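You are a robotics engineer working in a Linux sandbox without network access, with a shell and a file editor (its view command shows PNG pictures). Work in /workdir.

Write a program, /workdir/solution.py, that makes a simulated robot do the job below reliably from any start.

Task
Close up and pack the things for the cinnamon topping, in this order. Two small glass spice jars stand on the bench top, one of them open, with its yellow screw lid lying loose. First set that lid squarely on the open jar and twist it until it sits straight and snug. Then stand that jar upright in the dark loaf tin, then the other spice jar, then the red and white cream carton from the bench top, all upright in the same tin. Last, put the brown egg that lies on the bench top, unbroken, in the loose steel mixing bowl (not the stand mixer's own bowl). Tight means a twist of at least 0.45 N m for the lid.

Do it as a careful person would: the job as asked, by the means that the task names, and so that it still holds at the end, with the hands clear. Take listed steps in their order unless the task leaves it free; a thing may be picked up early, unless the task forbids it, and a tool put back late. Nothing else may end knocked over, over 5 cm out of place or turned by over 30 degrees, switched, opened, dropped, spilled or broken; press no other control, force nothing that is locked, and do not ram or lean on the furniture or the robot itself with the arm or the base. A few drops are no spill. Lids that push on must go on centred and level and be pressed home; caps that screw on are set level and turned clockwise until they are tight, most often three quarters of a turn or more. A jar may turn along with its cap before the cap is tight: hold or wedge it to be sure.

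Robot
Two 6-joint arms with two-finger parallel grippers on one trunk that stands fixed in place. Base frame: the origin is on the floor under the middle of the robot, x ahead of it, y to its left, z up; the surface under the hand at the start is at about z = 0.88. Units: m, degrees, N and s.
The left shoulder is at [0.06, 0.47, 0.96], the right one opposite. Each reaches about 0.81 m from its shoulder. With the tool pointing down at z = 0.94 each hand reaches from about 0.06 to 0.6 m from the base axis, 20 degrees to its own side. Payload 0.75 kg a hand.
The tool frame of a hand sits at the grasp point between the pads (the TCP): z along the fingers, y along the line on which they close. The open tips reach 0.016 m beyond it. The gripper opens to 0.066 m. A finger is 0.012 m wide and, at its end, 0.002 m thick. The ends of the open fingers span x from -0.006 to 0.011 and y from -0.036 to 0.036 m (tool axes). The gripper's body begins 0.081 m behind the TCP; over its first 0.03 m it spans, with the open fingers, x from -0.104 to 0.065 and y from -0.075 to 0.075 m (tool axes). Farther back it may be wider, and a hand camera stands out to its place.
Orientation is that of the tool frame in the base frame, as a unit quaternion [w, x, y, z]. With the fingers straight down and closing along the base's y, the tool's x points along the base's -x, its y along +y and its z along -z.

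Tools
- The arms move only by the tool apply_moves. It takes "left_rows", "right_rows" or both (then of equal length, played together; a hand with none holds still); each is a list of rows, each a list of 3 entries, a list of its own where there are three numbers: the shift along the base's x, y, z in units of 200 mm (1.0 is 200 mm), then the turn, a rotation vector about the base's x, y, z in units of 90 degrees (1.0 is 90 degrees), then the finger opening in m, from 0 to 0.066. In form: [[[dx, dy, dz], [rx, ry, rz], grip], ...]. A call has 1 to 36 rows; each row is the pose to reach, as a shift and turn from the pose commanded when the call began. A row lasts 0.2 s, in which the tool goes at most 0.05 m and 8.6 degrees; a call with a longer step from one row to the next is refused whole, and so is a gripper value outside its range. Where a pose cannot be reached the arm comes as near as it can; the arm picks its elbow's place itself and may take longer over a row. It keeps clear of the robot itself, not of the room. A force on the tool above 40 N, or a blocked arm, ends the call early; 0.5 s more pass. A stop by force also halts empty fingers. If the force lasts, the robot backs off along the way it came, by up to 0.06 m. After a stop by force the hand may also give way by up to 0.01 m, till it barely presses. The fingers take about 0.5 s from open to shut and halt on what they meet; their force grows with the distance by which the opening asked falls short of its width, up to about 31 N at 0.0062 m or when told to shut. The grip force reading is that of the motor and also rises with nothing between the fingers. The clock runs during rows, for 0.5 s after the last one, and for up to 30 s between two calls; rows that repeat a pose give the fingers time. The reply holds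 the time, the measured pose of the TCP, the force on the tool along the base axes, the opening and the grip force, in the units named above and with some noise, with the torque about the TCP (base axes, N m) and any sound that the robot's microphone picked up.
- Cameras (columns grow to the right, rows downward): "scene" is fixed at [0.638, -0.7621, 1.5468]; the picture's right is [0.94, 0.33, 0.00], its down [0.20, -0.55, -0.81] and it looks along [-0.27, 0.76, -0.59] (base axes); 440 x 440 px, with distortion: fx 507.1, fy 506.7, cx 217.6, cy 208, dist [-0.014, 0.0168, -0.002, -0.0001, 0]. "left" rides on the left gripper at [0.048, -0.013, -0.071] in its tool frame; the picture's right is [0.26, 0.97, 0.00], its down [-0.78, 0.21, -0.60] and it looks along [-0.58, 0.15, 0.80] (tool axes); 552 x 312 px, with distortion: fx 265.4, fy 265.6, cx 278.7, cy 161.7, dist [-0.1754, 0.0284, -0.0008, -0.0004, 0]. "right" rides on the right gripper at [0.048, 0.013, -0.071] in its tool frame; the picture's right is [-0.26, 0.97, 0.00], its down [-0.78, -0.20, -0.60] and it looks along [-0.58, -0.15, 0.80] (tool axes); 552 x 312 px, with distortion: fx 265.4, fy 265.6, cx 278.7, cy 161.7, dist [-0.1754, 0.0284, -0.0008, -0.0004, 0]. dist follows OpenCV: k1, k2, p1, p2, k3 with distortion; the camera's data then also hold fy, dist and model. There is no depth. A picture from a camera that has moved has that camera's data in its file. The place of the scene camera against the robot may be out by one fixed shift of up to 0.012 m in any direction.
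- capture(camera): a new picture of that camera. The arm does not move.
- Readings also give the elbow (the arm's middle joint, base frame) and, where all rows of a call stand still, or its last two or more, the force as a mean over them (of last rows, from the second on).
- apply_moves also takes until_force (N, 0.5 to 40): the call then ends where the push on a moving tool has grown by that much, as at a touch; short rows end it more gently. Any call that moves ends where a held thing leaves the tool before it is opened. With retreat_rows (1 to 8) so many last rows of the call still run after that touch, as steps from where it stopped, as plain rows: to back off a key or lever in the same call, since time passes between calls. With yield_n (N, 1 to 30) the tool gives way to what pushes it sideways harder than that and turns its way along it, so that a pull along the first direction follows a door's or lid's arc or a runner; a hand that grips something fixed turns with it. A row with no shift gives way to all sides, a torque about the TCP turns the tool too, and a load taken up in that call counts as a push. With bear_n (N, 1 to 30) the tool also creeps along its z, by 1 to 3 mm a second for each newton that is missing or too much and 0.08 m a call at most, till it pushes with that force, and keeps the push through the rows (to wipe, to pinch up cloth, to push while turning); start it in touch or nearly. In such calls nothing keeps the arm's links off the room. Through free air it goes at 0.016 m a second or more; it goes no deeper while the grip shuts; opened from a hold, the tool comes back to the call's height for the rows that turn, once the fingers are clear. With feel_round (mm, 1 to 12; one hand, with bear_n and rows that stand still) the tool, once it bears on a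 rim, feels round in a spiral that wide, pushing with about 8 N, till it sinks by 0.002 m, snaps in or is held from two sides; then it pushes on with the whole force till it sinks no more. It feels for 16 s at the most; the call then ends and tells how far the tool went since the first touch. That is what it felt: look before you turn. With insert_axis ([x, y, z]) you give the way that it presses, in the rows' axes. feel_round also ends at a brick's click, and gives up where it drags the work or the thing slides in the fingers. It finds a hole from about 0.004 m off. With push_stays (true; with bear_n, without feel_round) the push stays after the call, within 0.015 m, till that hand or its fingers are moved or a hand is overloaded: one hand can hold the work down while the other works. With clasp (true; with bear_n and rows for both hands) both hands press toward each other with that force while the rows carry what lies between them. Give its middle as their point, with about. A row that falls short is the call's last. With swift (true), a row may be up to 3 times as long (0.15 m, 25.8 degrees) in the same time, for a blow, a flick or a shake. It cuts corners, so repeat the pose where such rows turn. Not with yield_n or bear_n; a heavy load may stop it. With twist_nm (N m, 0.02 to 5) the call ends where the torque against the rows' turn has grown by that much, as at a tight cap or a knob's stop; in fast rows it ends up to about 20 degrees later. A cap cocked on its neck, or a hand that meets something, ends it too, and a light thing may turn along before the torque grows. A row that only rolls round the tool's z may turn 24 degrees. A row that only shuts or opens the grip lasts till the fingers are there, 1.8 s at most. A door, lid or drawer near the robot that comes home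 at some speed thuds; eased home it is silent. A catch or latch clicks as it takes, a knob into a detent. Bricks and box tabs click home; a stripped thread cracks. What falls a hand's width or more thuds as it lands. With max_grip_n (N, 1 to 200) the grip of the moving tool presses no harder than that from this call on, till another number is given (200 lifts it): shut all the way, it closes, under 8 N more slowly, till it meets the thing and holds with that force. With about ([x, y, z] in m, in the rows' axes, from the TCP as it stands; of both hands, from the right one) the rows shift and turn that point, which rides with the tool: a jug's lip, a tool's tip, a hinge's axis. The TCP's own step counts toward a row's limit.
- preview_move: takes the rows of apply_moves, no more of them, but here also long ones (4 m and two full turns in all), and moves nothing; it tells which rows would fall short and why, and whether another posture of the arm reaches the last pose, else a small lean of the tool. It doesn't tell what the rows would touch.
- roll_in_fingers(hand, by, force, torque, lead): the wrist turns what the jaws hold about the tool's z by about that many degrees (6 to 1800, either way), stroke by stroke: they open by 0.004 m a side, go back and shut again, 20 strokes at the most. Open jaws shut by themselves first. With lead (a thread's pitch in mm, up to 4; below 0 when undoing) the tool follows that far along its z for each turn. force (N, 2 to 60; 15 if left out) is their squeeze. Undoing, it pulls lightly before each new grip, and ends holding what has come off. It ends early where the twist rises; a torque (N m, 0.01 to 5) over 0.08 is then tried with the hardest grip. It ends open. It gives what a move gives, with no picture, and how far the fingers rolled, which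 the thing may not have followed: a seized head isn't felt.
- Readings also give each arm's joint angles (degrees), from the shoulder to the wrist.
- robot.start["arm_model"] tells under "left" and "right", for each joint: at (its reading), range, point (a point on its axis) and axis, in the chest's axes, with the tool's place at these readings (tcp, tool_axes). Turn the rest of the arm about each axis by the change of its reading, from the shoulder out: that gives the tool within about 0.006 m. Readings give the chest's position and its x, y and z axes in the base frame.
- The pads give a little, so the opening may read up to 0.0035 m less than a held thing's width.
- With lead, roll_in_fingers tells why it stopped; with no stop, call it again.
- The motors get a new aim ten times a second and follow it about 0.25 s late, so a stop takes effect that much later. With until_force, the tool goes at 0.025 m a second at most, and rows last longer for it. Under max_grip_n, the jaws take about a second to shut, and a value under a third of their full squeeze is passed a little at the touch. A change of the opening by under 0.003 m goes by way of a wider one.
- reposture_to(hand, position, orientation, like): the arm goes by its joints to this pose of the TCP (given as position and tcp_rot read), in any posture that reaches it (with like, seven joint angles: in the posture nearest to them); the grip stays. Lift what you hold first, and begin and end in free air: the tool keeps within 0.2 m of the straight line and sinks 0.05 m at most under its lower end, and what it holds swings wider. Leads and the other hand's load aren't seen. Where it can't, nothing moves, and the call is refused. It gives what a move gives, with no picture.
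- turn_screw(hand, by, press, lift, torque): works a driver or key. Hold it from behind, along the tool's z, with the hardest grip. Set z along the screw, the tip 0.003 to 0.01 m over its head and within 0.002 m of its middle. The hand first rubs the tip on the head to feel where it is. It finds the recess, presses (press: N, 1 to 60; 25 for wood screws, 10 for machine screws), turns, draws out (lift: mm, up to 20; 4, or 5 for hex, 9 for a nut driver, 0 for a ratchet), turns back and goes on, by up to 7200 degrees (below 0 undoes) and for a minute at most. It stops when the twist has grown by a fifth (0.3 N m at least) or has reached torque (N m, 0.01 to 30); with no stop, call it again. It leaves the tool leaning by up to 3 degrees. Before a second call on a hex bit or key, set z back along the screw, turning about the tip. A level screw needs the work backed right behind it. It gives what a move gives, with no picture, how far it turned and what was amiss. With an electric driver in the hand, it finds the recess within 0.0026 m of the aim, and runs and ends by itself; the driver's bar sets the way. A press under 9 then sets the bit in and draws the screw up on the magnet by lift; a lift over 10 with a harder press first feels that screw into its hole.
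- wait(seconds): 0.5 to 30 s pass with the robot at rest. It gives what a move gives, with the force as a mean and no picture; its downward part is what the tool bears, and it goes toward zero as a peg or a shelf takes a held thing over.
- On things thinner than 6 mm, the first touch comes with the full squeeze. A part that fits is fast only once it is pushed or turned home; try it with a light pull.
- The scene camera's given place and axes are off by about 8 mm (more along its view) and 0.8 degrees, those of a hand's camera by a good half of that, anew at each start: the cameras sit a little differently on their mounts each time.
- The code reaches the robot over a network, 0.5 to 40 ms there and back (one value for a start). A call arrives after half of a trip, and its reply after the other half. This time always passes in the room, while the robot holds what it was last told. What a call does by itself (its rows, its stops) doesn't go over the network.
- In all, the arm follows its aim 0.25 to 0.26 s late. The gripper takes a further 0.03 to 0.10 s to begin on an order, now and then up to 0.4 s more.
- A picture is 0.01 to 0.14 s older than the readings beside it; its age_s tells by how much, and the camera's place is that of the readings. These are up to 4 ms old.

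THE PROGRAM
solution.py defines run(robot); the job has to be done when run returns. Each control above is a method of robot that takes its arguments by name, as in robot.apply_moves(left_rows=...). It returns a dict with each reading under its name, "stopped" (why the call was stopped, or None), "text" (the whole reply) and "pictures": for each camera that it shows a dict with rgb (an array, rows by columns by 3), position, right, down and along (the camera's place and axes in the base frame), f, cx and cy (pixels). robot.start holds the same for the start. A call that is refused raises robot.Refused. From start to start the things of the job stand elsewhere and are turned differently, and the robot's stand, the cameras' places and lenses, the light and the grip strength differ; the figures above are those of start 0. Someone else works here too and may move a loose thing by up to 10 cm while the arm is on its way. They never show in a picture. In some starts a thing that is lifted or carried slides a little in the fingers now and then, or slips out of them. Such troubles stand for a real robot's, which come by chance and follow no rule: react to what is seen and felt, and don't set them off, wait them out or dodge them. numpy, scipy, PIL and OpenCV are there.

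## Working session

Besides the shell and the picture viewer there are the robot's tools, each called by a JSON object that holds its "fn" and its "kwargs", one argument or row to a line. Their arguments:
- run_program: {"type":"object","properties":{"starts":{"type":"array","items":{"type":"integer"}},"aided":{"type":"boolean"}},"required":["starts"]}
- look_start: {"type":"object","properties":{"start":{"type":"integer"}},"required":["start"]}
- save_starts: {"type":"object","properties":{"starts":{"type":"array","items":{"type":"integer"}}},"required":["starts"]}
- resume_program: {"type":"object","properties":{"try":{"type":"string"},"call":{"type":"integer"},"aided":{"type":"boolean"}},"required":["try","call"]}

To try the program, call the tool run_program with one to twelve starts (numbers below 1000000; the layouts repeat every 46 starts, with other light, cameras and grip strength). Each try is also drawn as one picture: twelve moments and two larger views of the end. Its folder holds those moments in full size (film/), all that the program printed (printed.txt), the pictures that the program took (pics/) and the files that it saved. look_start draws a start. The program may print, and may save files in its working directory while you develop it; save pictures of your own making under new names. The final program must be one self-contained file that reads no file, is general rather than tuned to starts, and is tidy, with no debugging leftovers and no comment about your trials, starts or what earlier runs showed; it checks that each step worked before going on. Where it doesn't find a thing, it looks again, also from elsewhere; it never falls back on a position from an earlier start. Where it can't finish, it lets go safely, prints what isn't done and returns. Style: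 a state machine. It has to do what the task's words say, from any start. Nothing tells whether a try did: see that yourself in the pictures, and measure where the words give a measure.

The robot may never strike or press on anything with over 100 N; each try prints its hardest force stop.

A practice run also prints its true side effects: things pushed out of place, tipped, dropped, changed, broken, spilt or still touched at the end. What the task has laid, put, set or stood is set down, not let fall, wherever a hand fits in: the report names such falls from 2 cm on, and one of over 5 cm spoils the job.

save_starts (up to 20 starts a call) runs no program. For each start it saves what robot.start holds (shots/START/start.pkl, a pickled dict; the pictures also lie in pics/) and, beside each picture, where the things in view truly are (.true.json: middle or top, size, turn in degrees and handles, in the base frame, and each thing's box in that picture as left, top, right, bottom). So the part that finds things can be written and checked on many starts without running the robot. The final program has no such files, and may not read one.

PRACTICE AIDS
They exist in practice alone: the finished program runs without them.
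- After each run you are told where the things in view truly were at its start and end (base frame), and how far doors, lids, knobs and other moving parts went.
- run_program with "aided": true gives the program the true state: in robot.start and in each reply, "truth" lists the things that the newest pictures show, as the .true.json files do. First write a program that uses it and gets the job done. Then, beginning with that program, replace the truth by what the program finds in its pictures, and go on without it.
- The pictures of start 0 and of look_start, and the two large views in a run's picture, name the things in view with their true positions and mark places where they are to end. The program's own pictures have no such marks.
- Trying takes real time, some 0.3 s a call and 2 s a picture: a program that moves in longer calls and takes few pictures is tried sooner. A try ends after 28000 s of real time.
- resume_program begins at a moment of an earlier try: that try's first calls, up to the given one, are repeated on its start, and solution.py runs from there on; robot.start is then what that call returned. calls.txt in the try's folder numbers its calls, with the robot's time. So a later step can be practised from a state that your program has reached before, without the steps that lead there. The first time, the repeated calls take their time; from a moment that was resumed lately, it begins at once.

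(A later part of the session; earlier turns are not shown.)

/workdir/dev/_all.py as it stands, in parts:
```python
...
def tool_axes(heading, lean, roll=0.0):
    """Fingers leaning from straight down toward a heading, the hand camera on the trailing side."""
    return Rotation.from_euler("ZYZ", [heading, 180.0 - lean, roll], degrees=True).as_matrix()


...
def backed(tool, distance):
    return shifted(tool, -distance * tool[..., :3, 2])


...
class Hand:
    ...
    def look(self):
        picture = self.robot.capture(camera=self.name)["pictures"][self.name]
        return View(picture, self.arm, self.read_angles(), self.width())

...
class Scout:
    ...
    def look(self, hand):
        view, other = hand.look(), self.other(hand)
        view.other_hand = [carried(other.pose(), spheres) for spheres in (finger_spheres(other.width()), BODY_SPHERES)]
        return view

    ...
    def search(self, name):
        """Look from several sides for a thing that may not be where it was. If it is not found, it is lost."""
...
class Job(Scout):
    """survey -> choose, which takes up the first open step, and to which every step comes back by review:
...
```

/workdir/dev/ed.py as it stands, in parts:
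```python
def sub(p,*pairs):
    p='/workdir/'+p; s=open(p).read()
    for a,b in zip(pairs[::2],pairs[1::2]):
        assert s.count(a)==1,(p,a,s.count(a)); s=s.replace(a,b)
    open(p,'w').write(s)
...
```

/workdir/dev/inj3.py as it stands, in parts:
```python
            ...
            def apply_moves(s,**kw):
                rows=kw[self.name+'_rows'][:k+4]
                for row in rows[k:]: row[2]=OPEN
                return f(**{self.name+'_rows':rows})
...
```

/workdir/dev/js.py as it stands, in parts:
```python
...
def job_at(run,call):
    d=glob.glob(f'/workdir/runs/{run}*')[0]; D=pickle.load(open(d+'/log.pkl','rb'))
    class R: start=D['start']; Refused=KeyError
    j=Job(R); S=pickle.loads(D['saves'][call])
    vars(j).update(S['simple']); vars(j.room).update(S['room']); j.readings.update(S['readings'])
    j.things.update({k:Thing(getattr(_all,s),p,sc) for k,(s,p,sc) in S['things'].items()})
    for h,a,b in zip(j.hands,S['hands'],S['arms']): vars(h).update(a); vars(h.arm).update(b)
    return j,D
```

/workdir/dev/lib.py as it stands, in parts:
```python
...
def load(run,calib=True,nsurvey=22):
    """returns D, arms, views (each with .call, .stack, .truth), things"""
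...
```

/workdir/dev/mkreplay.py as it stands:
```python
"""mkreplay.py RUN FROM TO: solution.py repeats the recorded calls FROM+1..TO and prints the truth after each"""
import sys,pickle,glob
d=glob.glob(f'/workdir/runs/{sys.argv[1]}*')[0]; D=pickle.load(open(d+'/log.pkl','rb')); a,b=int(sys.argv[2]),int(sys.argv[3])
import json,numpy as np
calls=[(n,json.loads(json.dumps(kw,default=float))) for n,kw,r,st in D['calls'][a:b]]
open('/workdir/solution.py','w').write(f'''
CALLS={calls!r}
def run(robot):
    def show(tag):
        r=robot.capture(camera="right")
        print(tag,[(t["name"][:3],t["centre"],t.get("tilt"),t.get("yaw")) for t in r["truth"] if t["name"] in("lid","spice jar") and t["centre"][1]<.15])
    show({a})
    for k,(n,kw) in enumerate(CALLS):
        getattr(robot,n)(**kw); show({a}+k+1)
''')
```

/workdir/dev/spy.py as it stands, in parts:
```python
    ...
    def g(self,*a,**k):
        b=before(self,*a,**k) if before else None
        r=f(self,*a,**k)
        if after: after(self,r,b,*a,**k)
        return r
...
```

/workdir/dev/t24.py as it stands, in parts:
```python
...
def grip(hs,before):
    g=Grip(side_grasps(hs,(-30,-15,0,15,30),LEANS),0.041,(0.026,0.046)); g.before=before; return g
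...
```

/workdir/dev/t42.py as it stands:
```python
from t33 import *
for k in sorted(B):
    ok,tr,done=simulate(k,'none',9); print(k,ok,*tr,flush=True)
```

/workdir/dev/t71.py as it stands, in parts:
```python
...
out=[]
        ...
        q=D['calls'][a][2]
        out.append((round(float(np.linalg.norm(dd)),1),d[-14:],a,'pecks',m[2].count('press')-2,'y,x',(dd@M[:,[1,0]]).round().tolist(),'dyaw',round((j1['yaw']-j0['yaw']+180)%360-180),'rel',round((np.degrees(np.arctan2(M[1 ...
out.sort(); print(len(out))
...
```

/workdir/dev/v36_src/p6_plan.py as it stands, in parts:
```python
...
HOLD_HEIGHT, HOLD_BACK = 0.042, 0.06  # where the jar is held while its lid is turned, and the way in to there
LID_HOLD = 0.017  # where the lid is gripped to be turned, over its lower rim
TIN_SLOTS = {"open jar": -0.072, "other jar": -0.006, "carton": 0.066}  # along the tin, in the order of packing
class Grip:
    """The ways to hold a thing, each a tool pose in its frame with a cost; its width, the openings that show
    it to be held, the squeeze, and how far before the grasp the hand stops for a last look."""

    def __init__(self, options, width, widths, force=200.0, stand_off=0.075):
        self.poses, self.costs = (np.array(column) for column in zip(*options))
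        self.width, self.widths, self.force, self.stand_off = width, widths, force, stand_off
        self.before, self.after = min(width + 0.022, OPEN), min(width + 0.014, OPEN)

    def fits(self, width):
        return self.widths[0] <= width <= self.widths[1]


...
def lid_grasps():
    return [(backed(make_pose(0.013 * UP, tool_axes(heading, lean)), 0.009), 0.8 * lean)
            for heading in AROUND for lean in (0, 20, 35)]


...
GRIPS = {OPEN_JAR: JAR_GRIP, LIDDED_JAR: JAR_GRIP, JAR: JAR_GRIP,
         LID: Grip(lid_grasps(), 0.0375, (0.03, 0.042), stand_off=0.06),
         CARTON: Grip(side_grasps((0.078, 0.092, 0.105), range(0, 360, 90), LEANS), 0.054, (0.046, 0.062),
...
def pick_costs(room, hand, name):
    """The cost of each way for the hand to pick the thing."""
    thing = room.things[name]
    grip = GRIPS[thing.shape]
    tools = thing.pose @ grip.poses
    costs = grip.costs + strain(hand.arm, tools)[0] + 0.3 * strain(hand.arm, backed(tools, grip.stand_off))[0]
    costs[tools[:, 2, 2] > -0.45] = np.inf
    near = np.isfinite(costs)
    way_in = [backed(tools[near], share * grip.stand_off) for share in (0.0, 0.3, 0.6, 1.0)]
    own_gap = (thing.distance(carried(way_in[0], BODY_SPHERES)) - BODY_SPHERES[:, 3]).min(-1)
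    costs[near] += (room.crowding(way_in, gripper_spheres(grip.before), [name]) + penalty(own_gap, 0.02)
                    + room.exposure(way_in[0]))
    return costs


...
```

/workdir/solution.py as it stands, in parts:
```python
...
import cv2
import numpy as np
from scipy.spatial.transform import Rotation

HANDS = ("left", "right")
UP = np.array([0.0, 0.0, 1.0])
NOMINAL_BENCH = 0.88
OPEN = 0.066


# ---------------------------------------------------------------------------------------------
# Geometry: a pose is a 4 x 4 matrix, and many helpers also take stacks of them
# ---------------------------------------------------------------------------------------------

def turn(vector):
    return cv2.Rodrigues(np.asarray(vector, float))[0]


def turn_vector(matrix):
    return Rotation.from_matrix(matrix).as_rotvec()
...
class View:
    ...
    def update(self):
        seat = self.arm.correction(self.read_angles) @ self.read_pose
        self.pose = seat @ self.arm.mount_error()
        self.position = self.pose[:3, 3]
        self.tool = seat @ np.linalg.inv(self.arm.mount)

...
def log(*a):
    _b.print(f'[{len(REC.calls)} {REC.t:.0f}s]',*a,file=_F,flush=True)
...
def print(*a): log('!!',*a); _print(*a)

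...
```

```bash
cd /workdir; cat > dev/mkstick.py <<'E'
import sys,os,pickle,glob,numpy as np
from scipy.spatial.transform import Rotation as R
run,a,b=sys.argv[1],int(sys.argv[2]),int(sys.argv[3]); os.system(f'python3 dev/mkreplay.py {run} {a} {b}')
D=pickle.load(open(glob.glob(f'/workdir/runs/{run}*')[0]+'/log.pkl','rb')); q=D['start']['right_tcp_rot']; M=R.from_quat(q[1:]+q[:1])
for n,kw,r,st in D['calls'][:b]:
    if 'right_rows' in kw: M=R.from_rotvec(np.array(kw['right_rows'][-1][1])*np.pi/2)*M
s=open('/workdir/solution.py').read().replace(f'; show({a}+k+1)','').replace(f'    show({a})\n','')
s+=f'''
    import numpy as np
    from scipy.spatial.transform import Rotation as R
    Z=[0,0,0]; S={{}}; AX=np.array({M.as_matrix()[:,2].tolist()})
    def go(rows,**k): S.update(robot.apply_moves(right_rows=rows,**k))
    def lid():
        r=robot.capture(camera="right"); t=[t for t in r["truth"] if t["name"]=="lid" and t["centre"][1]<.15][0]; return np.array(t["centre"]),t["yaw"]
    def roll(a,g): n=int(abs(a)/6)+1; go([[Z,list(AX*a*k/n/90),g] for k in range(1,n+1)])
    def Y(): q=S["right_tcp_rot"]; return R.from_quat(q[1:]+q[:1]).as_matrix()[:,1]*1000
    def rel(yaw): y=Y(); return round((np.degrees(np.arctan2(y[1],y[0]))-yaw)%180)
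    for force,a in {sys.argv[4]}:
        go([[Z,Z,0.0]]*2,max_grip_n=force); w=S["right_width"]; p,yaw=lid(); r0=rel(yaw)
        go([[Z,Z,0.0516]]*2,max_grip_n=200); p1,y1=lid(); d=(p1-p)@Y(); line=f"F{{force}} z{{S['right_position'][2]}} w{{w}} rel{{r0}} d{{d:.0f}}"
        if abs(d)>3:
            roll(a,0.0516); p2,y2=lid(); go([[Z,Z,0.0616]]*2); p3,_=lid(); line+=f" roll{{a}} dyaw{{y2-y1}} follows{{(p3-p2)@Y():.0f}}"
            roll(-a,0.0616)
        print(line)
'''
open('/workdir/solution.py','w').write(s)
E
python3 dev/mkstick.py 038_start41429 88 103 "[(200,20),(200,-20),(12,20),(200,-30),(12,-20),(200,30),(8,20),(200,10),(8,-20),(200,-10),(16,20),(200,-20),(16,-20),(200,20)]"
```

```text
(no output)
```

{"fn": "resume_program", "kwargs": {
  "try": "038_start41429",
  "call": 88,
  "aided": true
}}

```text
start 41429: the program ran to its end; ended at 252 s after 81 calls; force stops 0; side effects: none; picture: runs/045_start41429/film.png
truly, at the start (base frame, m): spice jar middle [0.317, -0.292, 0.93], turned 179.0 degrees; tin top [0.44, 0.0, 0.884], turned -90.0 degrees; spice jar middle [0.299, 0.222, 0.93], turned 139.0 degrees; single cream carton middle [0.427, 0.285, 0.946], turned 1.0 degrees; egg middle [0.384, -0.339, 0.899], turned 18.0 degrees; bowl top [0.65, -0.145, 0.884], turned 0.0 degrees; lid middle [0.427, 0.285, 1.011], turned 1.0 degrees; lid middle [0.31, -0.12, 0.889], turned -90.0 degrees; lid middle [0.299, 0.222, 0.974], turned 139.0 degrees; loaf tin middle [0.44, 0.0, 0.915], turned -90.0 degrees; stand mixer beater middle [0.7, 0.49, 1.011], turned to 0.0 degrees (shut 0.0, open 180.0); mixer bowl middle [0.7, 0.472, 0.996], turned -90.0 degrees; steel mixing bowl middle [0.65, -0.145, 0.927], turned 0.0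 degrees; microwave power dial middle [0.646, 0.741, 1.074], turned to 180.0 degrees (shut 0.0, open 180.0)
truly, at the end (base frame, m): spice jar middle [0.295, -0.028, 0.93], turned -154.0 degrees; tin top [0.44, 0.0, 0.884], turned -90.0 degrees; spice jar middle [0.299, 0.222, 0.93], turned 139.0 degrees; single cream carton middle [0.427, 0.285, 0.946], turned 1.0 degrees; egg middle [0.384, -0.339, 0.899], turned 18.0 degrees; bowl top [0.65, -0.145, 0.884], turned 0.0 degrees; lid middle [0.295, -0.028, 0.977], turned -93.0 degrees; loaf tin middle [0.44, 0.0, 0.915], turned -90.0 degrees; lid middle [0.299, 0.222, 0.974], turned 139.0 degrees; lid middle [0.427, 0.285, 1.011], turned 1.0 degrees; raw bun middle [0.616, 0.08, 0.902]; steel mixing bowl middle [0.65, -0.145, 0.927], turned 0.0 degrees; small baking tray middle [0.645, 0.17, 0.893], turned -92.0 degrees; raw bun middle [0.681, 0.17, 0.905]; second steel cabinet drawer middle [0.514, -0.055, 0.609], slid to 0.0 (shut 0.0, open 0.475); raw bun middle [0.62, 0.265, 0.905]
truly, parts that move: stand mixer beater turns from 0 (shut) to 180 (open) degrees: 0 at the start, 0 to 0 on the way, 0 at the end; microwave power dial turns from 0 (shut) to 180 (open) degrees: 180 at the start, 180 to 180 on the way, 180 at the end; second steel cabinet drawer slides from 0 (shut) to 475 (open) mm: 0 at the start, 0 to 0 on the way, 0 at the end
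F200 z0.9919 w0.0376 rel60 d7 roll20 dyaw-20.0 follows5
F200 z0.992 w0.0382 rel66 d7 roll-20 dyaw3.0 follows-0
F12 z0.9929 w0.0382 rel63 d2
F200 z0.9929 w0.0378 rel63 d2
F12 z0.9928 w0.0382 rel63 d2
F200 z0.9927 w0.0378 rel63 d2
F8 z0.9926 w0.0382 rel63 d2
F200 z0.9927 w0.0378 rel63 d2
F8 z0.9925 w0.0382 rel63 d2
F200 z0.9926 w0.0378 rel63 d2
F16 z0.9926 w0.038 rel63 d2
F200 z0.9925 w0.0378 rel63 d2
F16 z0.9925 w0.038 rel63 d1
F200 z0.9925 w0.0378 rel63 d1
```

```bash
cd /workdir; python3 - <<'E'
s=open('dev/t71.py').read()
s=s[:s.index("        out.append(")]+'''        g=re.findall(r'grip [lr] [\\d.]+ w [\\d.]+ [-\\d.]+ \\[(.*?)\\]',m[2]); be=re.search(r'bench ([\\d.]+)',txt)
        if not g or not be or 'start41429' in d and not d.split('/')[-1].startswith('038'): continue
        sj=re.findall(r'sight open jar.*?\\] \\[ ?([-\\d. ]+)\\] tilt',txt[:m.start()])
        z=float(g[-1].split()[2]); out.append((round((z-float(be[1]))*1000,1),round(abs(dd@M[:,1])),round(np.degrees(np.arccos(-M[2,2])))))
out.sort(); print(len(out)); print(*[f"{a}:{b}"+('L' if c>12 else '') for a,b,c in out])
'''
open('dev/t72.py','w').write(s)
E
python3 dev/t72.py
```

```text
123
106.8:1 107.0:1 107.3:0 107.4:1 107.8:1 108.0:0 108.1:1 108.1:2 108.2:0 108.2:1 108.3:1 108.5:1 108.5:1 108.5:2 108.6:0 108.7:0 108.7:0 108.7:1 108.8:0 108.8:1 108.8:1 108.9:0 108.9:0 108.9:0 108.9:1 108.9:7 109.0:0 109.0:2 109.0:5 109.1:0 109.1:1 109.2:0 109.2:1 109.3:1 109.3:2 109.3:3 109.4:0 109.4:1 109.4:2 109.4:16 109.4:91 109.5:1 109.5:1 109.5:1 109.5:2 109.5:8 109.6:0 109.6:2 109.7:1 109.7:3 109.8:0 109.8:0 109.8:8 109.9:0 109.9:0 109.9:1 109.9:1 109.9:12 110.0:1 110.0:2 110.1:0 110.1:0 110.1:6 110.1:7 110.2:0 110.3:0 110.3:0 110.3:0 110.3:1 110.3:2 110.3:2 110.4:0 110.4:2 110.5:1 110.5:1 110.5:1 110.5:1 110.5:2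 110.6:0 110.6:1 110.6:1 110.6:1 110.6:2 110.6:2 110.7:0 110.7:0 110.7:1 110.8:0 110.8:2 110.9:0 110.9:1 111.0:2 111.1:2 111.2:0 111.2:1 111.2:11 111.3:2 111.4:0 111.5:0 111.5:1 111.5:3 111.5:3 111.6:1 111.6:1 111.8:0 112.0:2 112.0:3 112.2:1 112.2:1 112.3:4 112.5:1 112.6:1 112.9:3 113.0:1 113.3:0 113.4:0 113.4:1 114.0:0 114.6:4 114.8:1 116.0:0 118.4:1 121.0:0
```

```bash
cd /workdir; python3 - <<'E'
import sys; sys.path.insert(0,'dev')
from ed import *
p='src/p6_plan.py'
sub(p,"LID_HOLD = 0.017  # where the lid is gripped to be turned, over its lower rim","LID_HOLD = 0.017  # where the lid is gripped, over its lower rim: the fingers cover its whole side")
sub(p,'''    it to be held, the squeeze, and how far before the grasp the hand stops for a last look."""

    def __init__(self, options, width, widths, force=200.0, stand_off=0.075):
        self.poses, self.costs = (np.array(column) for column in zip(*options))
        self.width, self.widths, self.force, self.stand_off = width, widths, force, stand_off
''','''    it to be held, the squeeze, how far before the grasp the hand stops for a last look, and the last bit of
    the way in on which the fingertips may graze the bench."""

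    def __init__(self, options, width, widths, force=200.0, stand_off=0.075, graze=0.0):
        self.poses, self.costs = (np.array(column) for column in zip(*options))
        self.width, self.widths, self.force, self.stand_off, self.graze = width, widths, force, stand_off, graze
''')
sub(p,"tool_axes(heading, lean)), 0.009), 0.8 * lean)","tool_axes(heading, lean)), LID_HOLD - 0.013), 0.8 * lean)")
sub(p,"(0.03, 0.042), stand_off=0.06),","(0.03, 0.042), stand_off=0.065, graze=0.005),")
sub(p,"way_in = [backed(tools[near], share * grip.stand_off) for share in (0.0, 0.3, 0.6, 1.0)]","way_in = [backed(tools[near], distance) for distance in np.linspace(grip.graze, grip.stand_off, 4)]")
E
cat > dev/stop.py <<'E'

_choose=Job.choose
def _ch(self): return None if self.tight else _choose(self)
_ch.__name__='choose'; Job.choose=_ch
E
dev/b.sh dev/stop.py; (cd dev; timeout 560 python3 t42.py 0 0 2>&1 | tail -30 | cut -c1-110)
```

```text
0 True open * r10 lid r7 open  r7 other l7 carto l7 egg r1
1 True open * r12 lid r7 open  r7 other l8 carto l7 bowl* r4 egg r1
2 True open * r8 lid r6 open  l8 other l6 carto l6 egg r1
3 True open * r13 lid r8 open  r12 other l10 carto l8 egg r1
4 True open * r9 lid r5 open  r9 other l8 carto l7 bowl* r6 egg r3 bowl* r2
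5 True open * r11 lid r7 open  r7 other l10 carto l7 bowl* r8 egg r2 bowl* r3
6 True lid r7 open  l9 other l6 carto l6 egg r1
7 True open * r12 lid r6 open  r7 other r11 carto l8 bowl* r9 egg r1 bowl* r4
8 True open * r9 lid r5 open  r9 other l7 carto l7 bowl* r8 egg r2 bowl* r3
9 True open * r11 lid r7 open  l8 other l6 carto l6 egg r1
10 True open * r11 lid r8 open  l15 other l7 carto l8 bowl* r8 egg r1 bowl* r3
11 True lid r7 open  r9 other l13 carto l9 egg r2
12 True open * r9 lid r6 open  r12 other l10 carto l8 bowl* r15 egg r5 bowl* r5
13 True open * r9 lid r6 open  r12 other l9 carto l8 bowl* r10 egg r2 bowl* r4
14 True open * r11 lid r7 open  r7 other l10 carto l8 egg r3
15 True open * r9 lid r11 open  l10 other l7 carto l7 bowl* r14 egg r4 bowl* r5
16 True open * r9 lid r11 open  l10 other l7 carto l8 bowl* r9 egg r4 bowl* r2
17 True open * r11 lid r8 open  r14 other l12 carto l9 bowl* r11 egg r4 bowl* r3
18 True open * r14 lid r8 open  r8 other l12 carto l9 bowl* r21 egg r10 bowl* r4
19 True open * r11 lid r7 open  r7 other l9 carto l7 bowl* r8 egg r1 bowl* r4
20 True open * r9 lid r5 open  r9 other l8 carto l7 bowl* r7 egg r1 bowl* r3
21 True open * r13 lid r8 open  r8 other l11 carto l9 egg r1
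24 True open * r10 lid r7 open  r7 other l9 carto l7 egg r2
25 True open * r8 lid r11 open  l10 other l7 carto l8 egg r2
27 True open * r12 lid r8 open  r14 other l12 carto l9 bowl* r11 egg r1 bowl* r6
28 True open * r18 lid r14 open  r12 other l16 carto l11 bowl* r6 egg r1 bowl* r2
29 True open * r11 lid r7 open  r7 other l10 carto l8 bowl* r6 egg r1 bowl* r2
32 True open * r9 lid r6 open  r12 other l10 carto l8 egg r1
```

```bash
cd /workdir; cat dev/b.sh; cat dev/stop.py; wc -l src/*.py solution.py; ls runs | tail -5
```

```text
#!/bin/bash
# b.sh: build the program with recorder and spy;  b.sh final: without
cd /workdir
if [ "$1" = final ]; then cat src/p[1-9]*.py > solution.py; else cat src/p[1-9]*.py dev/rec.py dev/spy.py $1 > solution.py; fi
python3 -c "import solution" && python3 -m pyflakes solution.py 2>/dev/null | head

_choose=Job.choose
def _ch(self): return None if self.tight else _choose(self)
_ch.__name__='choose'; Job.choose=_ch
   289 src/p1_base.py
    71 src/p2_calib.py
   119 src/p3_shapes.py
   212 src/p4_vision.py
   136 src/p5_hand.py
   428 src/p6_plan.py
   190 src/p7_scout.py
   499 src/p8_job.py
  2072 solution.py
  4016 total
041_start41429
042_start41429
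043_start41429
044_start41429
045_start41429
```

{"fn": "run_program", "kwargs": {
  "starts": [41429,41430,41431,41402,23004,23012,65,3,11,23019,41421,18],
  "aided": true
}}

```text
start 41429: the program ran to its end; ended at 301 s after 152 calls; force stops 0; side effects: none; picture: runs/046_start41429/film.png
truly, at the start (base frame, m): spice jar middle [0.317, -0.292, 0.93], turned 179.0 degrees; tin top [0.44, 0.0, 0.884], turned -90.0 degrees; spice jar middle [0.299, 0.222, 0.93], turned 139.0 degrees; single cream carton middle [0.427, 0.285, 0.946], turned 1.0 degrees; egg middle [0.384, -0.339, 0.899], turned 18.0 degrees; bowl top [0.65, -0.145, 0.884], turned 0.0 degrees; lid middle [0.427, 0.285, 1.011], turned 1.0 degrees; lid middle [0.31, -0.12, 0.889], turned -90.0 degrees; lid middle [0.299, 0.222, 0.974], turned 139.0 degrees; loaf tin middle [0.44, 0.0, 0.915], turned -90.0 degrees; stand mixer beater middle [0.7, 0.49, 1.011], turned to 0.0 degrees (shut 0.0, open 180.0); mixer bowl middle [0.7, 0.472, 0.996], turned -90.0 degrees; steel mixing bowl middle [0.65, -0.145, 0.927], turned 0.0 degrees; microwave power dial middle [0.646, 0.741, 1.074], turned to 180.0 degrees (shut 0.0, open 180.0)
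truly, at the end (base frame, m): spice jar middle [0.298, -0.023, 0.93], turned -158.0 degrees; tin top [0.44, 0.0, 0.884], turned -90.0 degrees; spice jar middle [0.299, 0.222, 0.93], turned 139.0 degrees; single cream carton middle [0.427, 0.285, 0.946], turned 1.0 degrees; egg middle [0.384, -0.339, 0.899], turned 18.0 degrees; bowl top [0.65, -0.145, 0.884], turned 0.0 degrees; lid middle [0.427, 0.285, 1.011], turned 1.0 degrees; lid middle [0.299, 0.222, 0.974], turned 139.0 degrees; lid middle [0.298, -0.023, 0.975], turned 3.0 degrees
truly, parts that move: stand mixer beater turns from 0 (shut) to 180 (open) degrees: 0 at the start, 0 to 0 on the way, 0 at the end; microwave power dial turns from 0 (shut) to 180 (open) degrees: 180 at the start, 180 to 180 on the way, 180 at the end; second steel cabinet drawer slides from 0 (shut) to 475 (open) mm: 0 at the start, 0 to 0 on the way, 0 at the end; top steel cabinet drawer slides from 0 (shut) to 475 (open) mm: 0 at the start, 0 to 0 on the way, 0 at the end
Not done: stand the open jar in the tin; stand the other jar in the tin; stand the carton in the tin; put the egg in the bowl unharmed

start 41430: the program ran to its end; ended at 275 s after 137 calls; force stops 0; side effects: none; picture: runs/046_start41430/film.png
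truly, at the start (base frame, m): spice jar middle [0.359, -0.202, 0.93], turned -128.0 degrees; tin top [0.49, 0.05, 0.884], turned -90.0 degrees; spice jar middle [0.364, 0.201, 0.93], turned -121.0 degrees; single cream carton middle [0.516, 0.337, 0.946], turned -79.0 degrees; egg middle [0.491, -0.371, 0.9], turned 98.0 degrees; lid middle [0.364, 0.201, 0.974], turned -121.0 degrees; lid middle [0.36, -0.07, 0.889], turned -90.0 degrees; loaf tin middle [0.49, 0.05, 0.915], turned -90.0 degrees; lid middle [0.516, 0.337, 1.011], turned -79.0 degrees
truly, at the end (base frame, m): spice jar middle [0.343, -0.158, 0.93], turned -133.0 degrees; spice jar middle [0.364, 0.201, 0.93], turned -121.0 degrees; single cream carton middle [0.516, 0.337, 0.946], turned -79.0 degrees; egg middle [0.491, -0.371, 0.9], turned 98.0 degrees; lid middle [0.364, 0.201, 0.974], turned -121.0 degrees; lid middle [0.516, 0.337, 1.011], turned -79.0 degrees; lid middle [0.343, -0.158, 0.975], turned 5.0 degrees
truly, parts that move: top steel cabinet drawer slides from 0 (shut) to 475 (open) mm: 0 at the start, 0 to 0 on the way, 0 at the end; second steel cabinet drawer slides from 0 (shut) to 475 (open) mm: 0 at the start, 0 to 0 on the way, 0 at the end
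Not done: stand the open jar in the tin; stand the other jar in the tin; stand the carton in the tin; put the egg in the bowl unharmed

start 41431: the program ran to its end; ended at 339 s after 179 calls; force stops 0; side effects: none; picture: runs/046_start41431/film.png
truly, at the start (base frame, m): spice jar middle [0.369, -0.184, 0.93], turned -31.0 degrees; tin top [0.49, 0.0, 0.884], turned -90.0 degrees; spice jar middle [0.333, 0.09, 0.93], turned -68.0 degrees; single cream carton middle [0.498, 0.343, 0.946], turned -97.0 degrees; egg middle [0.472, -0.436, 0.9], turned 121.0 degrees; lid middle [0.333, 0.09, 0.974], turned -68.0 degrees; lid middle [0.36, -0.12, 0.889], turned -90.0 degrees; loaf tin middle [0.49, 0.0, 0.915], turned -90.0 degrees; lid middle [0.498, 0.343, 1.011], turned -97.0 degrees
truly, at the end (base frame, m): spice jar middle [0.329, -0.027, 0.93], turned -33.0 degrees; tin top [0.49, 0.0, 0.884], turned -90.0 degrees; spice jar middle [0.333, 0.09, 0.93], turned -68.0 degrees; single cream carton middle [0.498, 0.343, 0.946], turned -97.0 degrees; egg middle [0.472, -0.436, 0.9], turned 121.0 degrees; lid middle [0.498, 0.343, 1.011], turned -97.0 degrees; lid middle [0.333, 0.09, 0.974], turned -68.0 degrees; lid middle [0.329, -0.027, 0.975], turned -105.0 degrees
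truly, parts that move: top steel cabinet drawer slides from 0 (shut) to 475 (open) mm: 0 at the start, 0 to 0 on the way, 0 at the end; second steel cabinet drawer slides from 0 (shut) to 475 (open) mm: 0 at the start, 0 to 0 on the way, 0 at the end
Not done: stand the open jar in the tin; stand the other jar in the tin; stand the carton in the tin; put the egg in the bowl unharmed

start 41402: the program ran to its end; ended at 274 s after 137 calls; force stops 0; side effects: none; picture: runs/046_start41402/film.png
truly, at the start (base frame, m): spice jar middle [0.386, -0.049, 0.93], turned -70.0 degrees; tin top [0.417, 0.143, 0.884], turned -95.0 degrees; spice jar middle [0.294, 0.373, 0.93], turned -116.0 degrees; single cream carton middle [0.402, 0.339, 0.946], turned -178.0 degrees; egg middle [0.421, -0.27, 0.899], turned 144.0 degrees; lid middle [0.402, 0.339, 1.011], turned -178.0 degrees; lid middle [0.294, 0.373, 0.974], turned -116.0 degrees; loaf tin middle [0.417, 0.143, 0.915], turned -95.0 degrees; lid middle [0.31, -0.02, 0.889], turned -90.0 degrees; baking tray middle [0.384, -0.653, 0.893], turned -82.0 degrees; stiff baking liner middle [0.384, -0.653, 0.882], turned -82.0 degrees; raw dough twist middle [0.403, -0.778, 0.894]; raw bun middle [0.616, 0.18, 0.902]
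truly, at the end (base frame, m): spice jar middle [0.287, -0.115, 0.93], turned -74.0 degrees; tin top [0.417, 0.143, 0.884], turned -95.0 degrees; spice jar middle [0.294, 0.373, 0.93], turned -116.0 degrees; single cream carton middle [0.402, 0.339, 0.946], turned -178.0 degrees; egg middle [0.421, -0.27, 0.899], turned 144.0 degrees; lid middle [0.294, 0.373, 0.974], turned -116.0 degrees; lid middle [0.402, 0.339, 1.011], turned -178.0 degrees; lid middle [0.287, -0.115, 0.975], turned 10.0 degrees; loaf tin middle [0.417, 0.143, 0.915], turned -95.0 degrees; baking tray middle [0.384, -0.653, 0.893], turned -82.0 degrees; stiff baking liner middle [0.384, -0.653, 0.882], turned -82.0 degrees; raw bun middle [0.62, 0.365, 0.905]
truly, parts that move: top steel cabinet drawer slides from 0 (shut) to 475 (open) mm: 0 at the start, 0 to 0 on the way, 0 at the end; second steel cabinet drawer slides from 0 (shut) to 475 (open) mm: 0 at the start, 0 to 0 on the way, 0 at the end
Not done: stand the open jar in the tin; stand the other jar in the tin; stand the carton in the tin; put the egg in the bowl unharmed

start 23004: the program ran to its end; ended at 273 s after 135 calls; force stops 0; side effects: none; picture: runs/046_start23004/film.png
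truly, at the start (base frame, m): spice jar middle [0.406, -0.211, 0.93], turned 83.0 degrees; tin top [0.44, 0.05, 0.884], turned -90.0 degrees; spice jar middle [0.316, 0.168, 0.93], turned -139.0 degrees; single cream carton middle [0.373, 0.26, 0.946], turned 4.0 degrees; egg middle [0.524, -0.385, 0.9], turned 165.0 degrees; bowl top [0.674, -0.231, 0.884], turned -82.0 degrees; lid middle [0.373, 0.26, 1.011], turned 4.0 degrees; lid middle [0.31, -0.07, 0.889], turned -90.0 degrees; lid middle [0.316, 0.168, 0.974], turned -139.0 degrees; loaf tin middle [0.44, 0.05, 0.915], turned -90.0 degrees; stand mixer beater middle [0.7, 0.54, 1.011], turned to 0.0 degrees (shut 0.0, open 180.0); mixer bowl middle [0.7, 0.522, 0.996], turned -90.0 degrees; raw bun middle [0.62, 0.315, 0.905]
truly, at the end (base frame, m): spice jar middle [0.292, -0.16, 0.93], turned 98.0 degrees; tin top [0.44, 0.05, 0.884], turned -90.0 degrees; spice jar middle [0.316, 0.168, 0.93], turned -139.0 degrees; single cream carton middle [0.373, 0.26, 0.946], turned 4.0 degrees; egg middle [0.524, -0.385, 0.9], turned 165.0 degrees; bowl top [0.674, -0.231, 0.884], turned -82.0 degrees; lid middle [0.373, 0.26, 1.011], turned 4.0 degrees; lid middle [0.292, -0.16, 0.975], turned 9.0 degrees; lid middle [0.316, 0.168, 0.974], turned -139.0 degrees; baking tray middle [0.384, -0.703, 0.893], turned -82.0 degrees
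truly, parts that move: stand mixer beater turns from 0 (shut) to 180 (open) degrees: 0 at the start, 0 to 0 on the way, 0 at the end; top steel cabinet drawer slides from 0 (shut) to 475 (open) mm: 0 at the start, 0 to 0 on the way, 0 at the end; second steel cabinet drawer slides from 0 (shut) to 475 (open) mm: 0 at the start, 0 to 0 on the way, 0 at the end
Not done: stand the open jar in the tin; stand the other jar in the tin; stand the carton in the tin; put the egg in the bowl unharmed

start 23012: the program ran to its end; ended at 274 s after 133 calls; force stops 0; side effects: none; picture: runs/046_start23012/film.png
truly, at the start (base frame, m): spice jar middle [0.371, -0.206, 0.93], turned 178.0 degrees; tin top [0.49, 0.05, 0.884], turned -90.0 degrees; spice jar middle [0.383, 0.272, 0.93], turned -43.0 degrees; single cream carton middle [0.485, 0.329, 0.946], turned 167.0 degrees; egg middle [0.586, -0.346, 0.9], turned 76.0 degrees; bowl top [0.74, -0.187, 0.884], turned -92.0 degrees; lid middle [0.383, 0.272, 0.974], turned -43.0 degrees; lid middle [0.36, -0.07, 0.889], turned -90.0 degrees; loaf tin middle [0.49, 0.05, 0.915], turned -90.0 degrees; lid middle [0.485, 0.329, 1.011], turned 167.0 degrees
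truly, at the end (base frame, m): spice jar middle [0.335, -0.167, 0.93], turned 174.0 degrees; tin top [0.49, 0.05, 0.884], turned -90.0 degrees; spice jar middle [0.383, 0.272, 0.93], turned -43.0 degrees; single cream carton middle [0.485, 0.329, 0.946], turned 167.0 degrees; egg middle [0.586, -0.346, 0.9], turned 76.0 degrees; bowl top [0.74, -0.187, 0.884], turned -92.0 degrees; lid middle [0.383, 0.272, 0.974], turned -43.0 degrees; lid middle [0.485, 0.329, 1.011], turned 167.0 degrees; lid middle [0.335, -0.167, 0.975], turned 8.0 degrees
truly, parts that move: top steel cabinet drawer slides from 0 (shut) to 475 (open) mm: 0 at the start, 0 to 0 on the way, 0 at the end; second steel cabinet drawer slides from 0 (shut) to 475 (open) mm: 0 at the start, 0 to 0 on the way, 0 at the end
Not done: stand the open jar in the tin; stand the other jar in the tin; stand the carton in the tin; put the egg in the bowl unharmed

start 65: the program ran to its end; ended at 335 s after 171 calls; force stops 0; side effects: none; picture: runs/046_start65/film.png
truly, at the start (base frame, m): spice jar middle [0.288, -0.308, 0.93], turned 14.0 degrees; tin top [0.44, 0.0, 0.884], turned -90.0 degrees; spice jar middle [0.286, 0.065, 0.93], turned -156.0 degrees; single cream carton middle [0.347, 0.272, 0.946], turned -163.0 degrees; egg middle [0.3, -0.383, 0.899], turned -83.0 degrees; lid middle [0.347, 0.272, 1.011], turned -163.0 degrees; lid middle [0.31, -0.12, 0.889], turned -90.0 degrees; lid middle [0.286, 0.065, 0.974], turned -156.0 degrees; loaf tin middle [0.44, 0.0, 0.915], turned -90.0 degrees; stand mixer beater middle [0.7, 0.49, 1.011], turned to 0.0 degrees (shut 0.0, open 180.0); mixer bowl middle [0.7, 0.472, 0.996], turned -90.0 degrees;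 microwave power dial middle [0.645, 0.742, 1.074], turned to 180.0 degrees (shut 0.0, open 180.0)
truly, at the end (base frame, m): spice jar middle [0.301, -0.023, 0.93], turned 44.0 degrees; tin top [0.44, 0.0, 0.884], turned -90.0 degrees; spice jar middle [0.286, 0.065, 0.93], turned -156.0 degrees; single cream carton middle [0.347, 0.272, 0.946], turned -163.0 degrees; egg middle [0.3, -0.383, 0.899], turned -83.0 degrees; lid middle [0.347, 0.272, 1.011], turned -163.0 degrees; lid middle [0.286, 0.065, 0.974], turned -156.0 degrees; lid middle [0.301, -0.023, 0.975], turned -2.0 degrees
truly, parts that move: stand mixer beater turns from 0 (shut) to 180 (open) degrees: 0 at the start, 0 to 0 on the way, 0 at the end; microwave power dial turns from 0 (shut) to 180 (open) degrees: 180 at the start, 180 to 180 on the way, 180 at the end; top steel cabinet drawer slides from 0 (shut) to 475 (open) mm: 0 at the start, 0 to 0 on the way, 0 at the end; second steel cabinet drawer slides from 0 (shut) to 475 (open) mm: 0 at the start, 0 to 0 on the way, 0 at the end; stand mixer head turns from 0 (shut) to 50 (open) degrees: -0 at the start, -0 to -0 on the way, -0 at the end
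Setback in carry: the open jar is not where it was
Not done: stand the open jar in the tin; stand the other jar in the tin; stand the carton in the tin; put the egg in the bowl unharmed

start 3: the program ran to its end; ended at 277 s after 136 calls; force stops 0; side effects: none; picture: runs/046_start3/film.png
truly, at the start (base frame, m): spice jar middle [0.462, -0.124, 0.93], turned -93.0 degrees; tin top [0.49, 0.05, 0.884], turned -90.0 degrees; spice jar middle [0.342, 0.222, 0.93], turned -71.0 degrees; single cream carton middle [0.444, 0.397, 0.946], turned 5.0 degrees; egg middle [0.366, -0.208, 0.9], turned -123.0 degrees; lid middle [0.342, 0.222, 0.974], turned -71.0 degrees; lid middle [0.36, -0.07, 0.889], turned -90.0 degrees; loaf tin middle [0.49, 0.05, 0.915], turned -90.0 degrees
truly, at the end (base frame, m): spice jar middle [0.345, -0.132, 0.93], turned -82.0 degrees; tin top [0.49, 0.05, 0.884], turned -90.0 degrees; spice jar middle [0.342, 0.222, 0.93], turned -71.0 degrees; single cream carton middle [0.444, 0.397, 0.946], turned 5.0 degrees; egg middle [0.366, -0.208, 0.9], turned -123.0 degrees; lid middle [0.444, 0.397, 1.011], turned 5.0 degrees; lid middle [0.342, 0.222, 0.974], turned -71.0 degrees; lid middle [0.345, -0.132, 0.975], turned 53.0 degrees
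truly, parts that move: top steel cabinet drawer slides from 0 (shut) to 475 (open) mm: 0 at the start, 0 to 0 on the way, 0 at the end; second steel cabinet drawer slides from 0 (shut) to 475 (open) mm: 0 at the start, 0 to 0 on the way, 0 at the end
Not done: stand the open jar in the tin; stand the other jar in the tin; stand the carton in the tin; put the egg in the bowl unharmed

start 11: the program ran to its end; ended at 252 s after 115 calls; force stops 0; side effects: none; picture: runs/046_start11/film.png
truly, at the start (base frame, m): spice jar middle [0.339, -0.194, 0.93], turned 11.0 degrees; tin top [0.49, 0.0, 0.884], turned -90.0 degrees; spice jar middle [0.424, 0.258, 0.93], turned -79.0 degrees; single cream carton middle [0.416, 0.35, 0.946], turned -171.0 degrees; egg middle [0.503, -0.359, 0.899], turned -170.0 degrees; lid middle [0.36, -0.12, 0.889], turned -90.0 degrees; lid middle [0.424, 0.258, 0.974], turned -79.0 degrees; lid middle [0.416, 0.35, 1.011], turned -171.0 degrees; loaf tin middle [0.49, 0.0, 0.915], turned -90.0 degrees
truly, at the end (base frame, m): spice jar middle [0.344, -0.191, 0.93], turned 5.0 degrees; spice jar middle [0.424, 0.258, 0.93], turned -79.0 degrees; single cream carton middle [0.416, 0.35, 0.946], turned -171.0 degrees; egg middle [0.503, -0.359, 0.899], turned -170.0 degrees; lid middle [0.416, 0.35, 1.011], turned -171.0 degrees; lid middle [0.344, -0.191, 0.975], turned 50.0 degrees; lid middle [0.424, 0.258, 0.974], turned -79.0 degrees
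truly, parts that move: top steel cabinet drawer slides from 0 (shut) to 475 (open) mm: 0 at the start, 0 to 0 on the way, 0 at the end; second steel cabinet drawer slides from 0 (shut) to 475 (open) mm: 0 at the start, 0 to 0 on the way, 0 at the end
Not done: stand the open jar in the tin; stand the other jar in the tin; stand the carton in the tin; put the egg in the bowl unharmed

start 23019: the program ran to its end; ended at 354 s after 194 calls; force stops 0; side effects: none; picture: runs/046_start23019/film.png
truly, at the start (base frame, m): spice jar middle [0.288, -0.308, 0.93], turned 14.0 degrees; tin top [0.44, 0.0, 0.884], turned -90.0 degrees; spice jar middle [0.286, 0.065, 0.93], turned -156.0 degrees; single cream carton middle [0.347, 0.272, 0.946], turned -163.0 degrees; egg middle [0.3, -0.383, 0.899], turned -83.0 degrees; lid middle [0.347, 0.272, 1.011], turned -163.0 degrees; lid middle [0.31, -0.12, 0.889], turned -90.0 degrees; lid middle [0.286, 0.065, 0.974], turned -156.0 degrees; loaf tin middle [0.44, 0.0, 0.915], turned -90.0 degrees; stand mixer beater middle [0.7, 0.49, 1.011], turned to 0.0 degrees (shut 0.0, open 180.0); mixer bowl middle [0.7, 0.472, 0.996], turned -90.0 degrees; microwave power dial middle [0.646, 0.741, 1.074], turned to 180.0 degrees (shut 0.0, open 180.0)
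truly, at the end (base frame, m): spice jar middle [0.292, -0.026, 0.93], turned 29.0 degrees; tin top [0.44, 0.0, 0.884], turned -90.0 degrees; spice jar middle [0.286, 0.065, 0.93], turned -156.0 degrees; single cream carton middle [0.347, 0.272, 0.946], turned -163.0 degrees; egg middle [0.3, -0.383, 0.899], turned -83.0 degrees; lid middle [0.347, 0.272, 1.011], turned -163.0 degrees; lid middle [0.286, 0.065, 0.974], turned -156.0 degrees; lid middle [0.292, -0.026, 0.975], turned 12.0 degrees
truly, parts that move: stand mixer beater turns from 0 (shut) to 180 (open) degrees: 0 at the start, 0 to 0 on the way, 0 at the end; microwave power dial turns from 0 (shut) to 180 (open) degrees: 180 at the start, 180 to 180 on the way, 180 at the end; top steel cabinet drawer slides from 0 (shut) to 475 (open) mm: 0 at the start, 0 to 0 on the way, 0 at the end; second steel cabinet drawer slides from 0 (shut) to 475 (open) mm: 0 at the start, 0 to 0 on the way, 0 at the end
Setback in carry: the open jar is not where it was
Not done: stand the open jar in the tin; stand the other jar in the tin; stand the carton in the tin; put the egg in the bowl unharmed

start 41421: the program ran to its end; ended at 315 s after 163 calls; force stops 0; side effects: none; picture: runs/046_start41421/film.png
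truly, at the start (base frame, m): spice jar middle [0.404, -0.217, 0.93], turned 108.0 degrees; tin top [0.49, 0.0, 0.884], turned -90.0 degrees; spice jar middle [0.346, 0.233, 0.93], turned -72.0 degrees; single cream carton middle [0.473, 0.347, 0.946], turned -79.0 degrees; egg middle [0.363, -0.422, 0.899], turned -50.0 degrees; bowl top [0.665, -0.317, 0.884], turned 155.0 degrees; lid middle [0.473, 0.347, 1.011], turned -79.0 degrees; lid middle [0.36, -0.12, 0.889], turned -90.0 degrees; lid middle [0.346, 0.233, 0.974], turned -72.0 degrees; loaf tin middle [0.49, 0.0, 0.915], turned -90.0 degrees
truly, at the end (base frame, m): spice jar middle [0.327, -0.038, 0.93], turned 78.0 degrees; tin top [0.49, 0.0, 0.884], turned -90.0 degrees; spice jar middle [0.346, 0.233, 0.93], turned -72.0 degrees; single cream carton middle [0.473, 0.347, 0.946], turned -79.0 degrees; egg middle [0.363, -0.422, 0.899], turned -50.0 degrees; bowl top [0.665, -0.317, 0.884], turned 155.0 degrees; lid middle [0.346, 0.233, 0.974], turned -72.0 degrees; lid middle [0.473, 0.347, 1.011], turned -79.0 degrees; lid middle [0.327, -0.038, 0.975], turned -33.0 degrees
truly, parts that move: top steel cabinet drawer slides from 0 (shut) to 475 (open) mm: 0 at the start, 0 to 0 on the way, 0 at the end; second steel cabinet drawer slides from 0 (shut) to 475 (open) mm: 0 at the start, 0 to 0 on the way, 0 at the end
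Not done: stand the open jar in the tin; stand the other jar in the tin; stand the carton in the tin; put the egg in the bowl unharmed

start 18: the program ran to its end; ended at 281 s after 144 calls; force stops 0; side effects: none; picture: runs/046_start18/film.png
truly, at the start (base frame, m): spice jar middle [0.446, -0.294, 0.93], turned 50.0 degrees; tin top [0.49, 0.0, 0.884], turned -90.0 degrees; spice jar middle [0.354, 0.113, 0.93], turned -26.0 degrees; single cream carton middle [0.337, 0.254, 0.946], turned 79.0 degrees; egg middle [0.548, -0.168, 0.9], turned -144.0 degrees; lid middle [0.337, 0.254, 1.011], turned 79.0 degrees; lid middle [0.36, -0.12, 0.889], turned -90.0 degrees; lid middle [0.354, 0.113, 0.974], turned -26.0 degrees; loaf tin middle [0.49, 0.0, 0.915], turned -90.0 degrees
truly, at the end (base frame, m): spice jar middle [0.348, -0.041, 0.93], turned 77.0 degrees; tin top [0.49, 0.0, 0.884], turned -90.0 degrees; spice jar middle [0.354, 0.113, 0.93], turned -26.0 degrees; single cream carton middle [0.337, 0.254, 0.946], turned 79.0 degrees; egg middle [0.548, -0.168, 0.9], turned -144.0 degrees; lid middle [0.337, 0.254, 1.011], turned 79.0 degrees; lid middle [0.354, 0.113, 0.974], turned -26.0 degrees; lid middle [0.348, -0.041, 0.975], turned -113.0 degrees
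truly, parts that move: top steel cabinet drawer slides from 0 (shut) to 475 (open) mm: 0 at the start, 0 to 0 on the way, 0 at the end; second steel cabinet drawer slides from 0 (shut) to 475 (open) mm: 0 at the start, 0 to 0 on the way, 0 at the end
Not done: stand the open jar in the tin; stand the other jar in the tin; stand the carton in the tin; put the egg in the bowl unharmed
```

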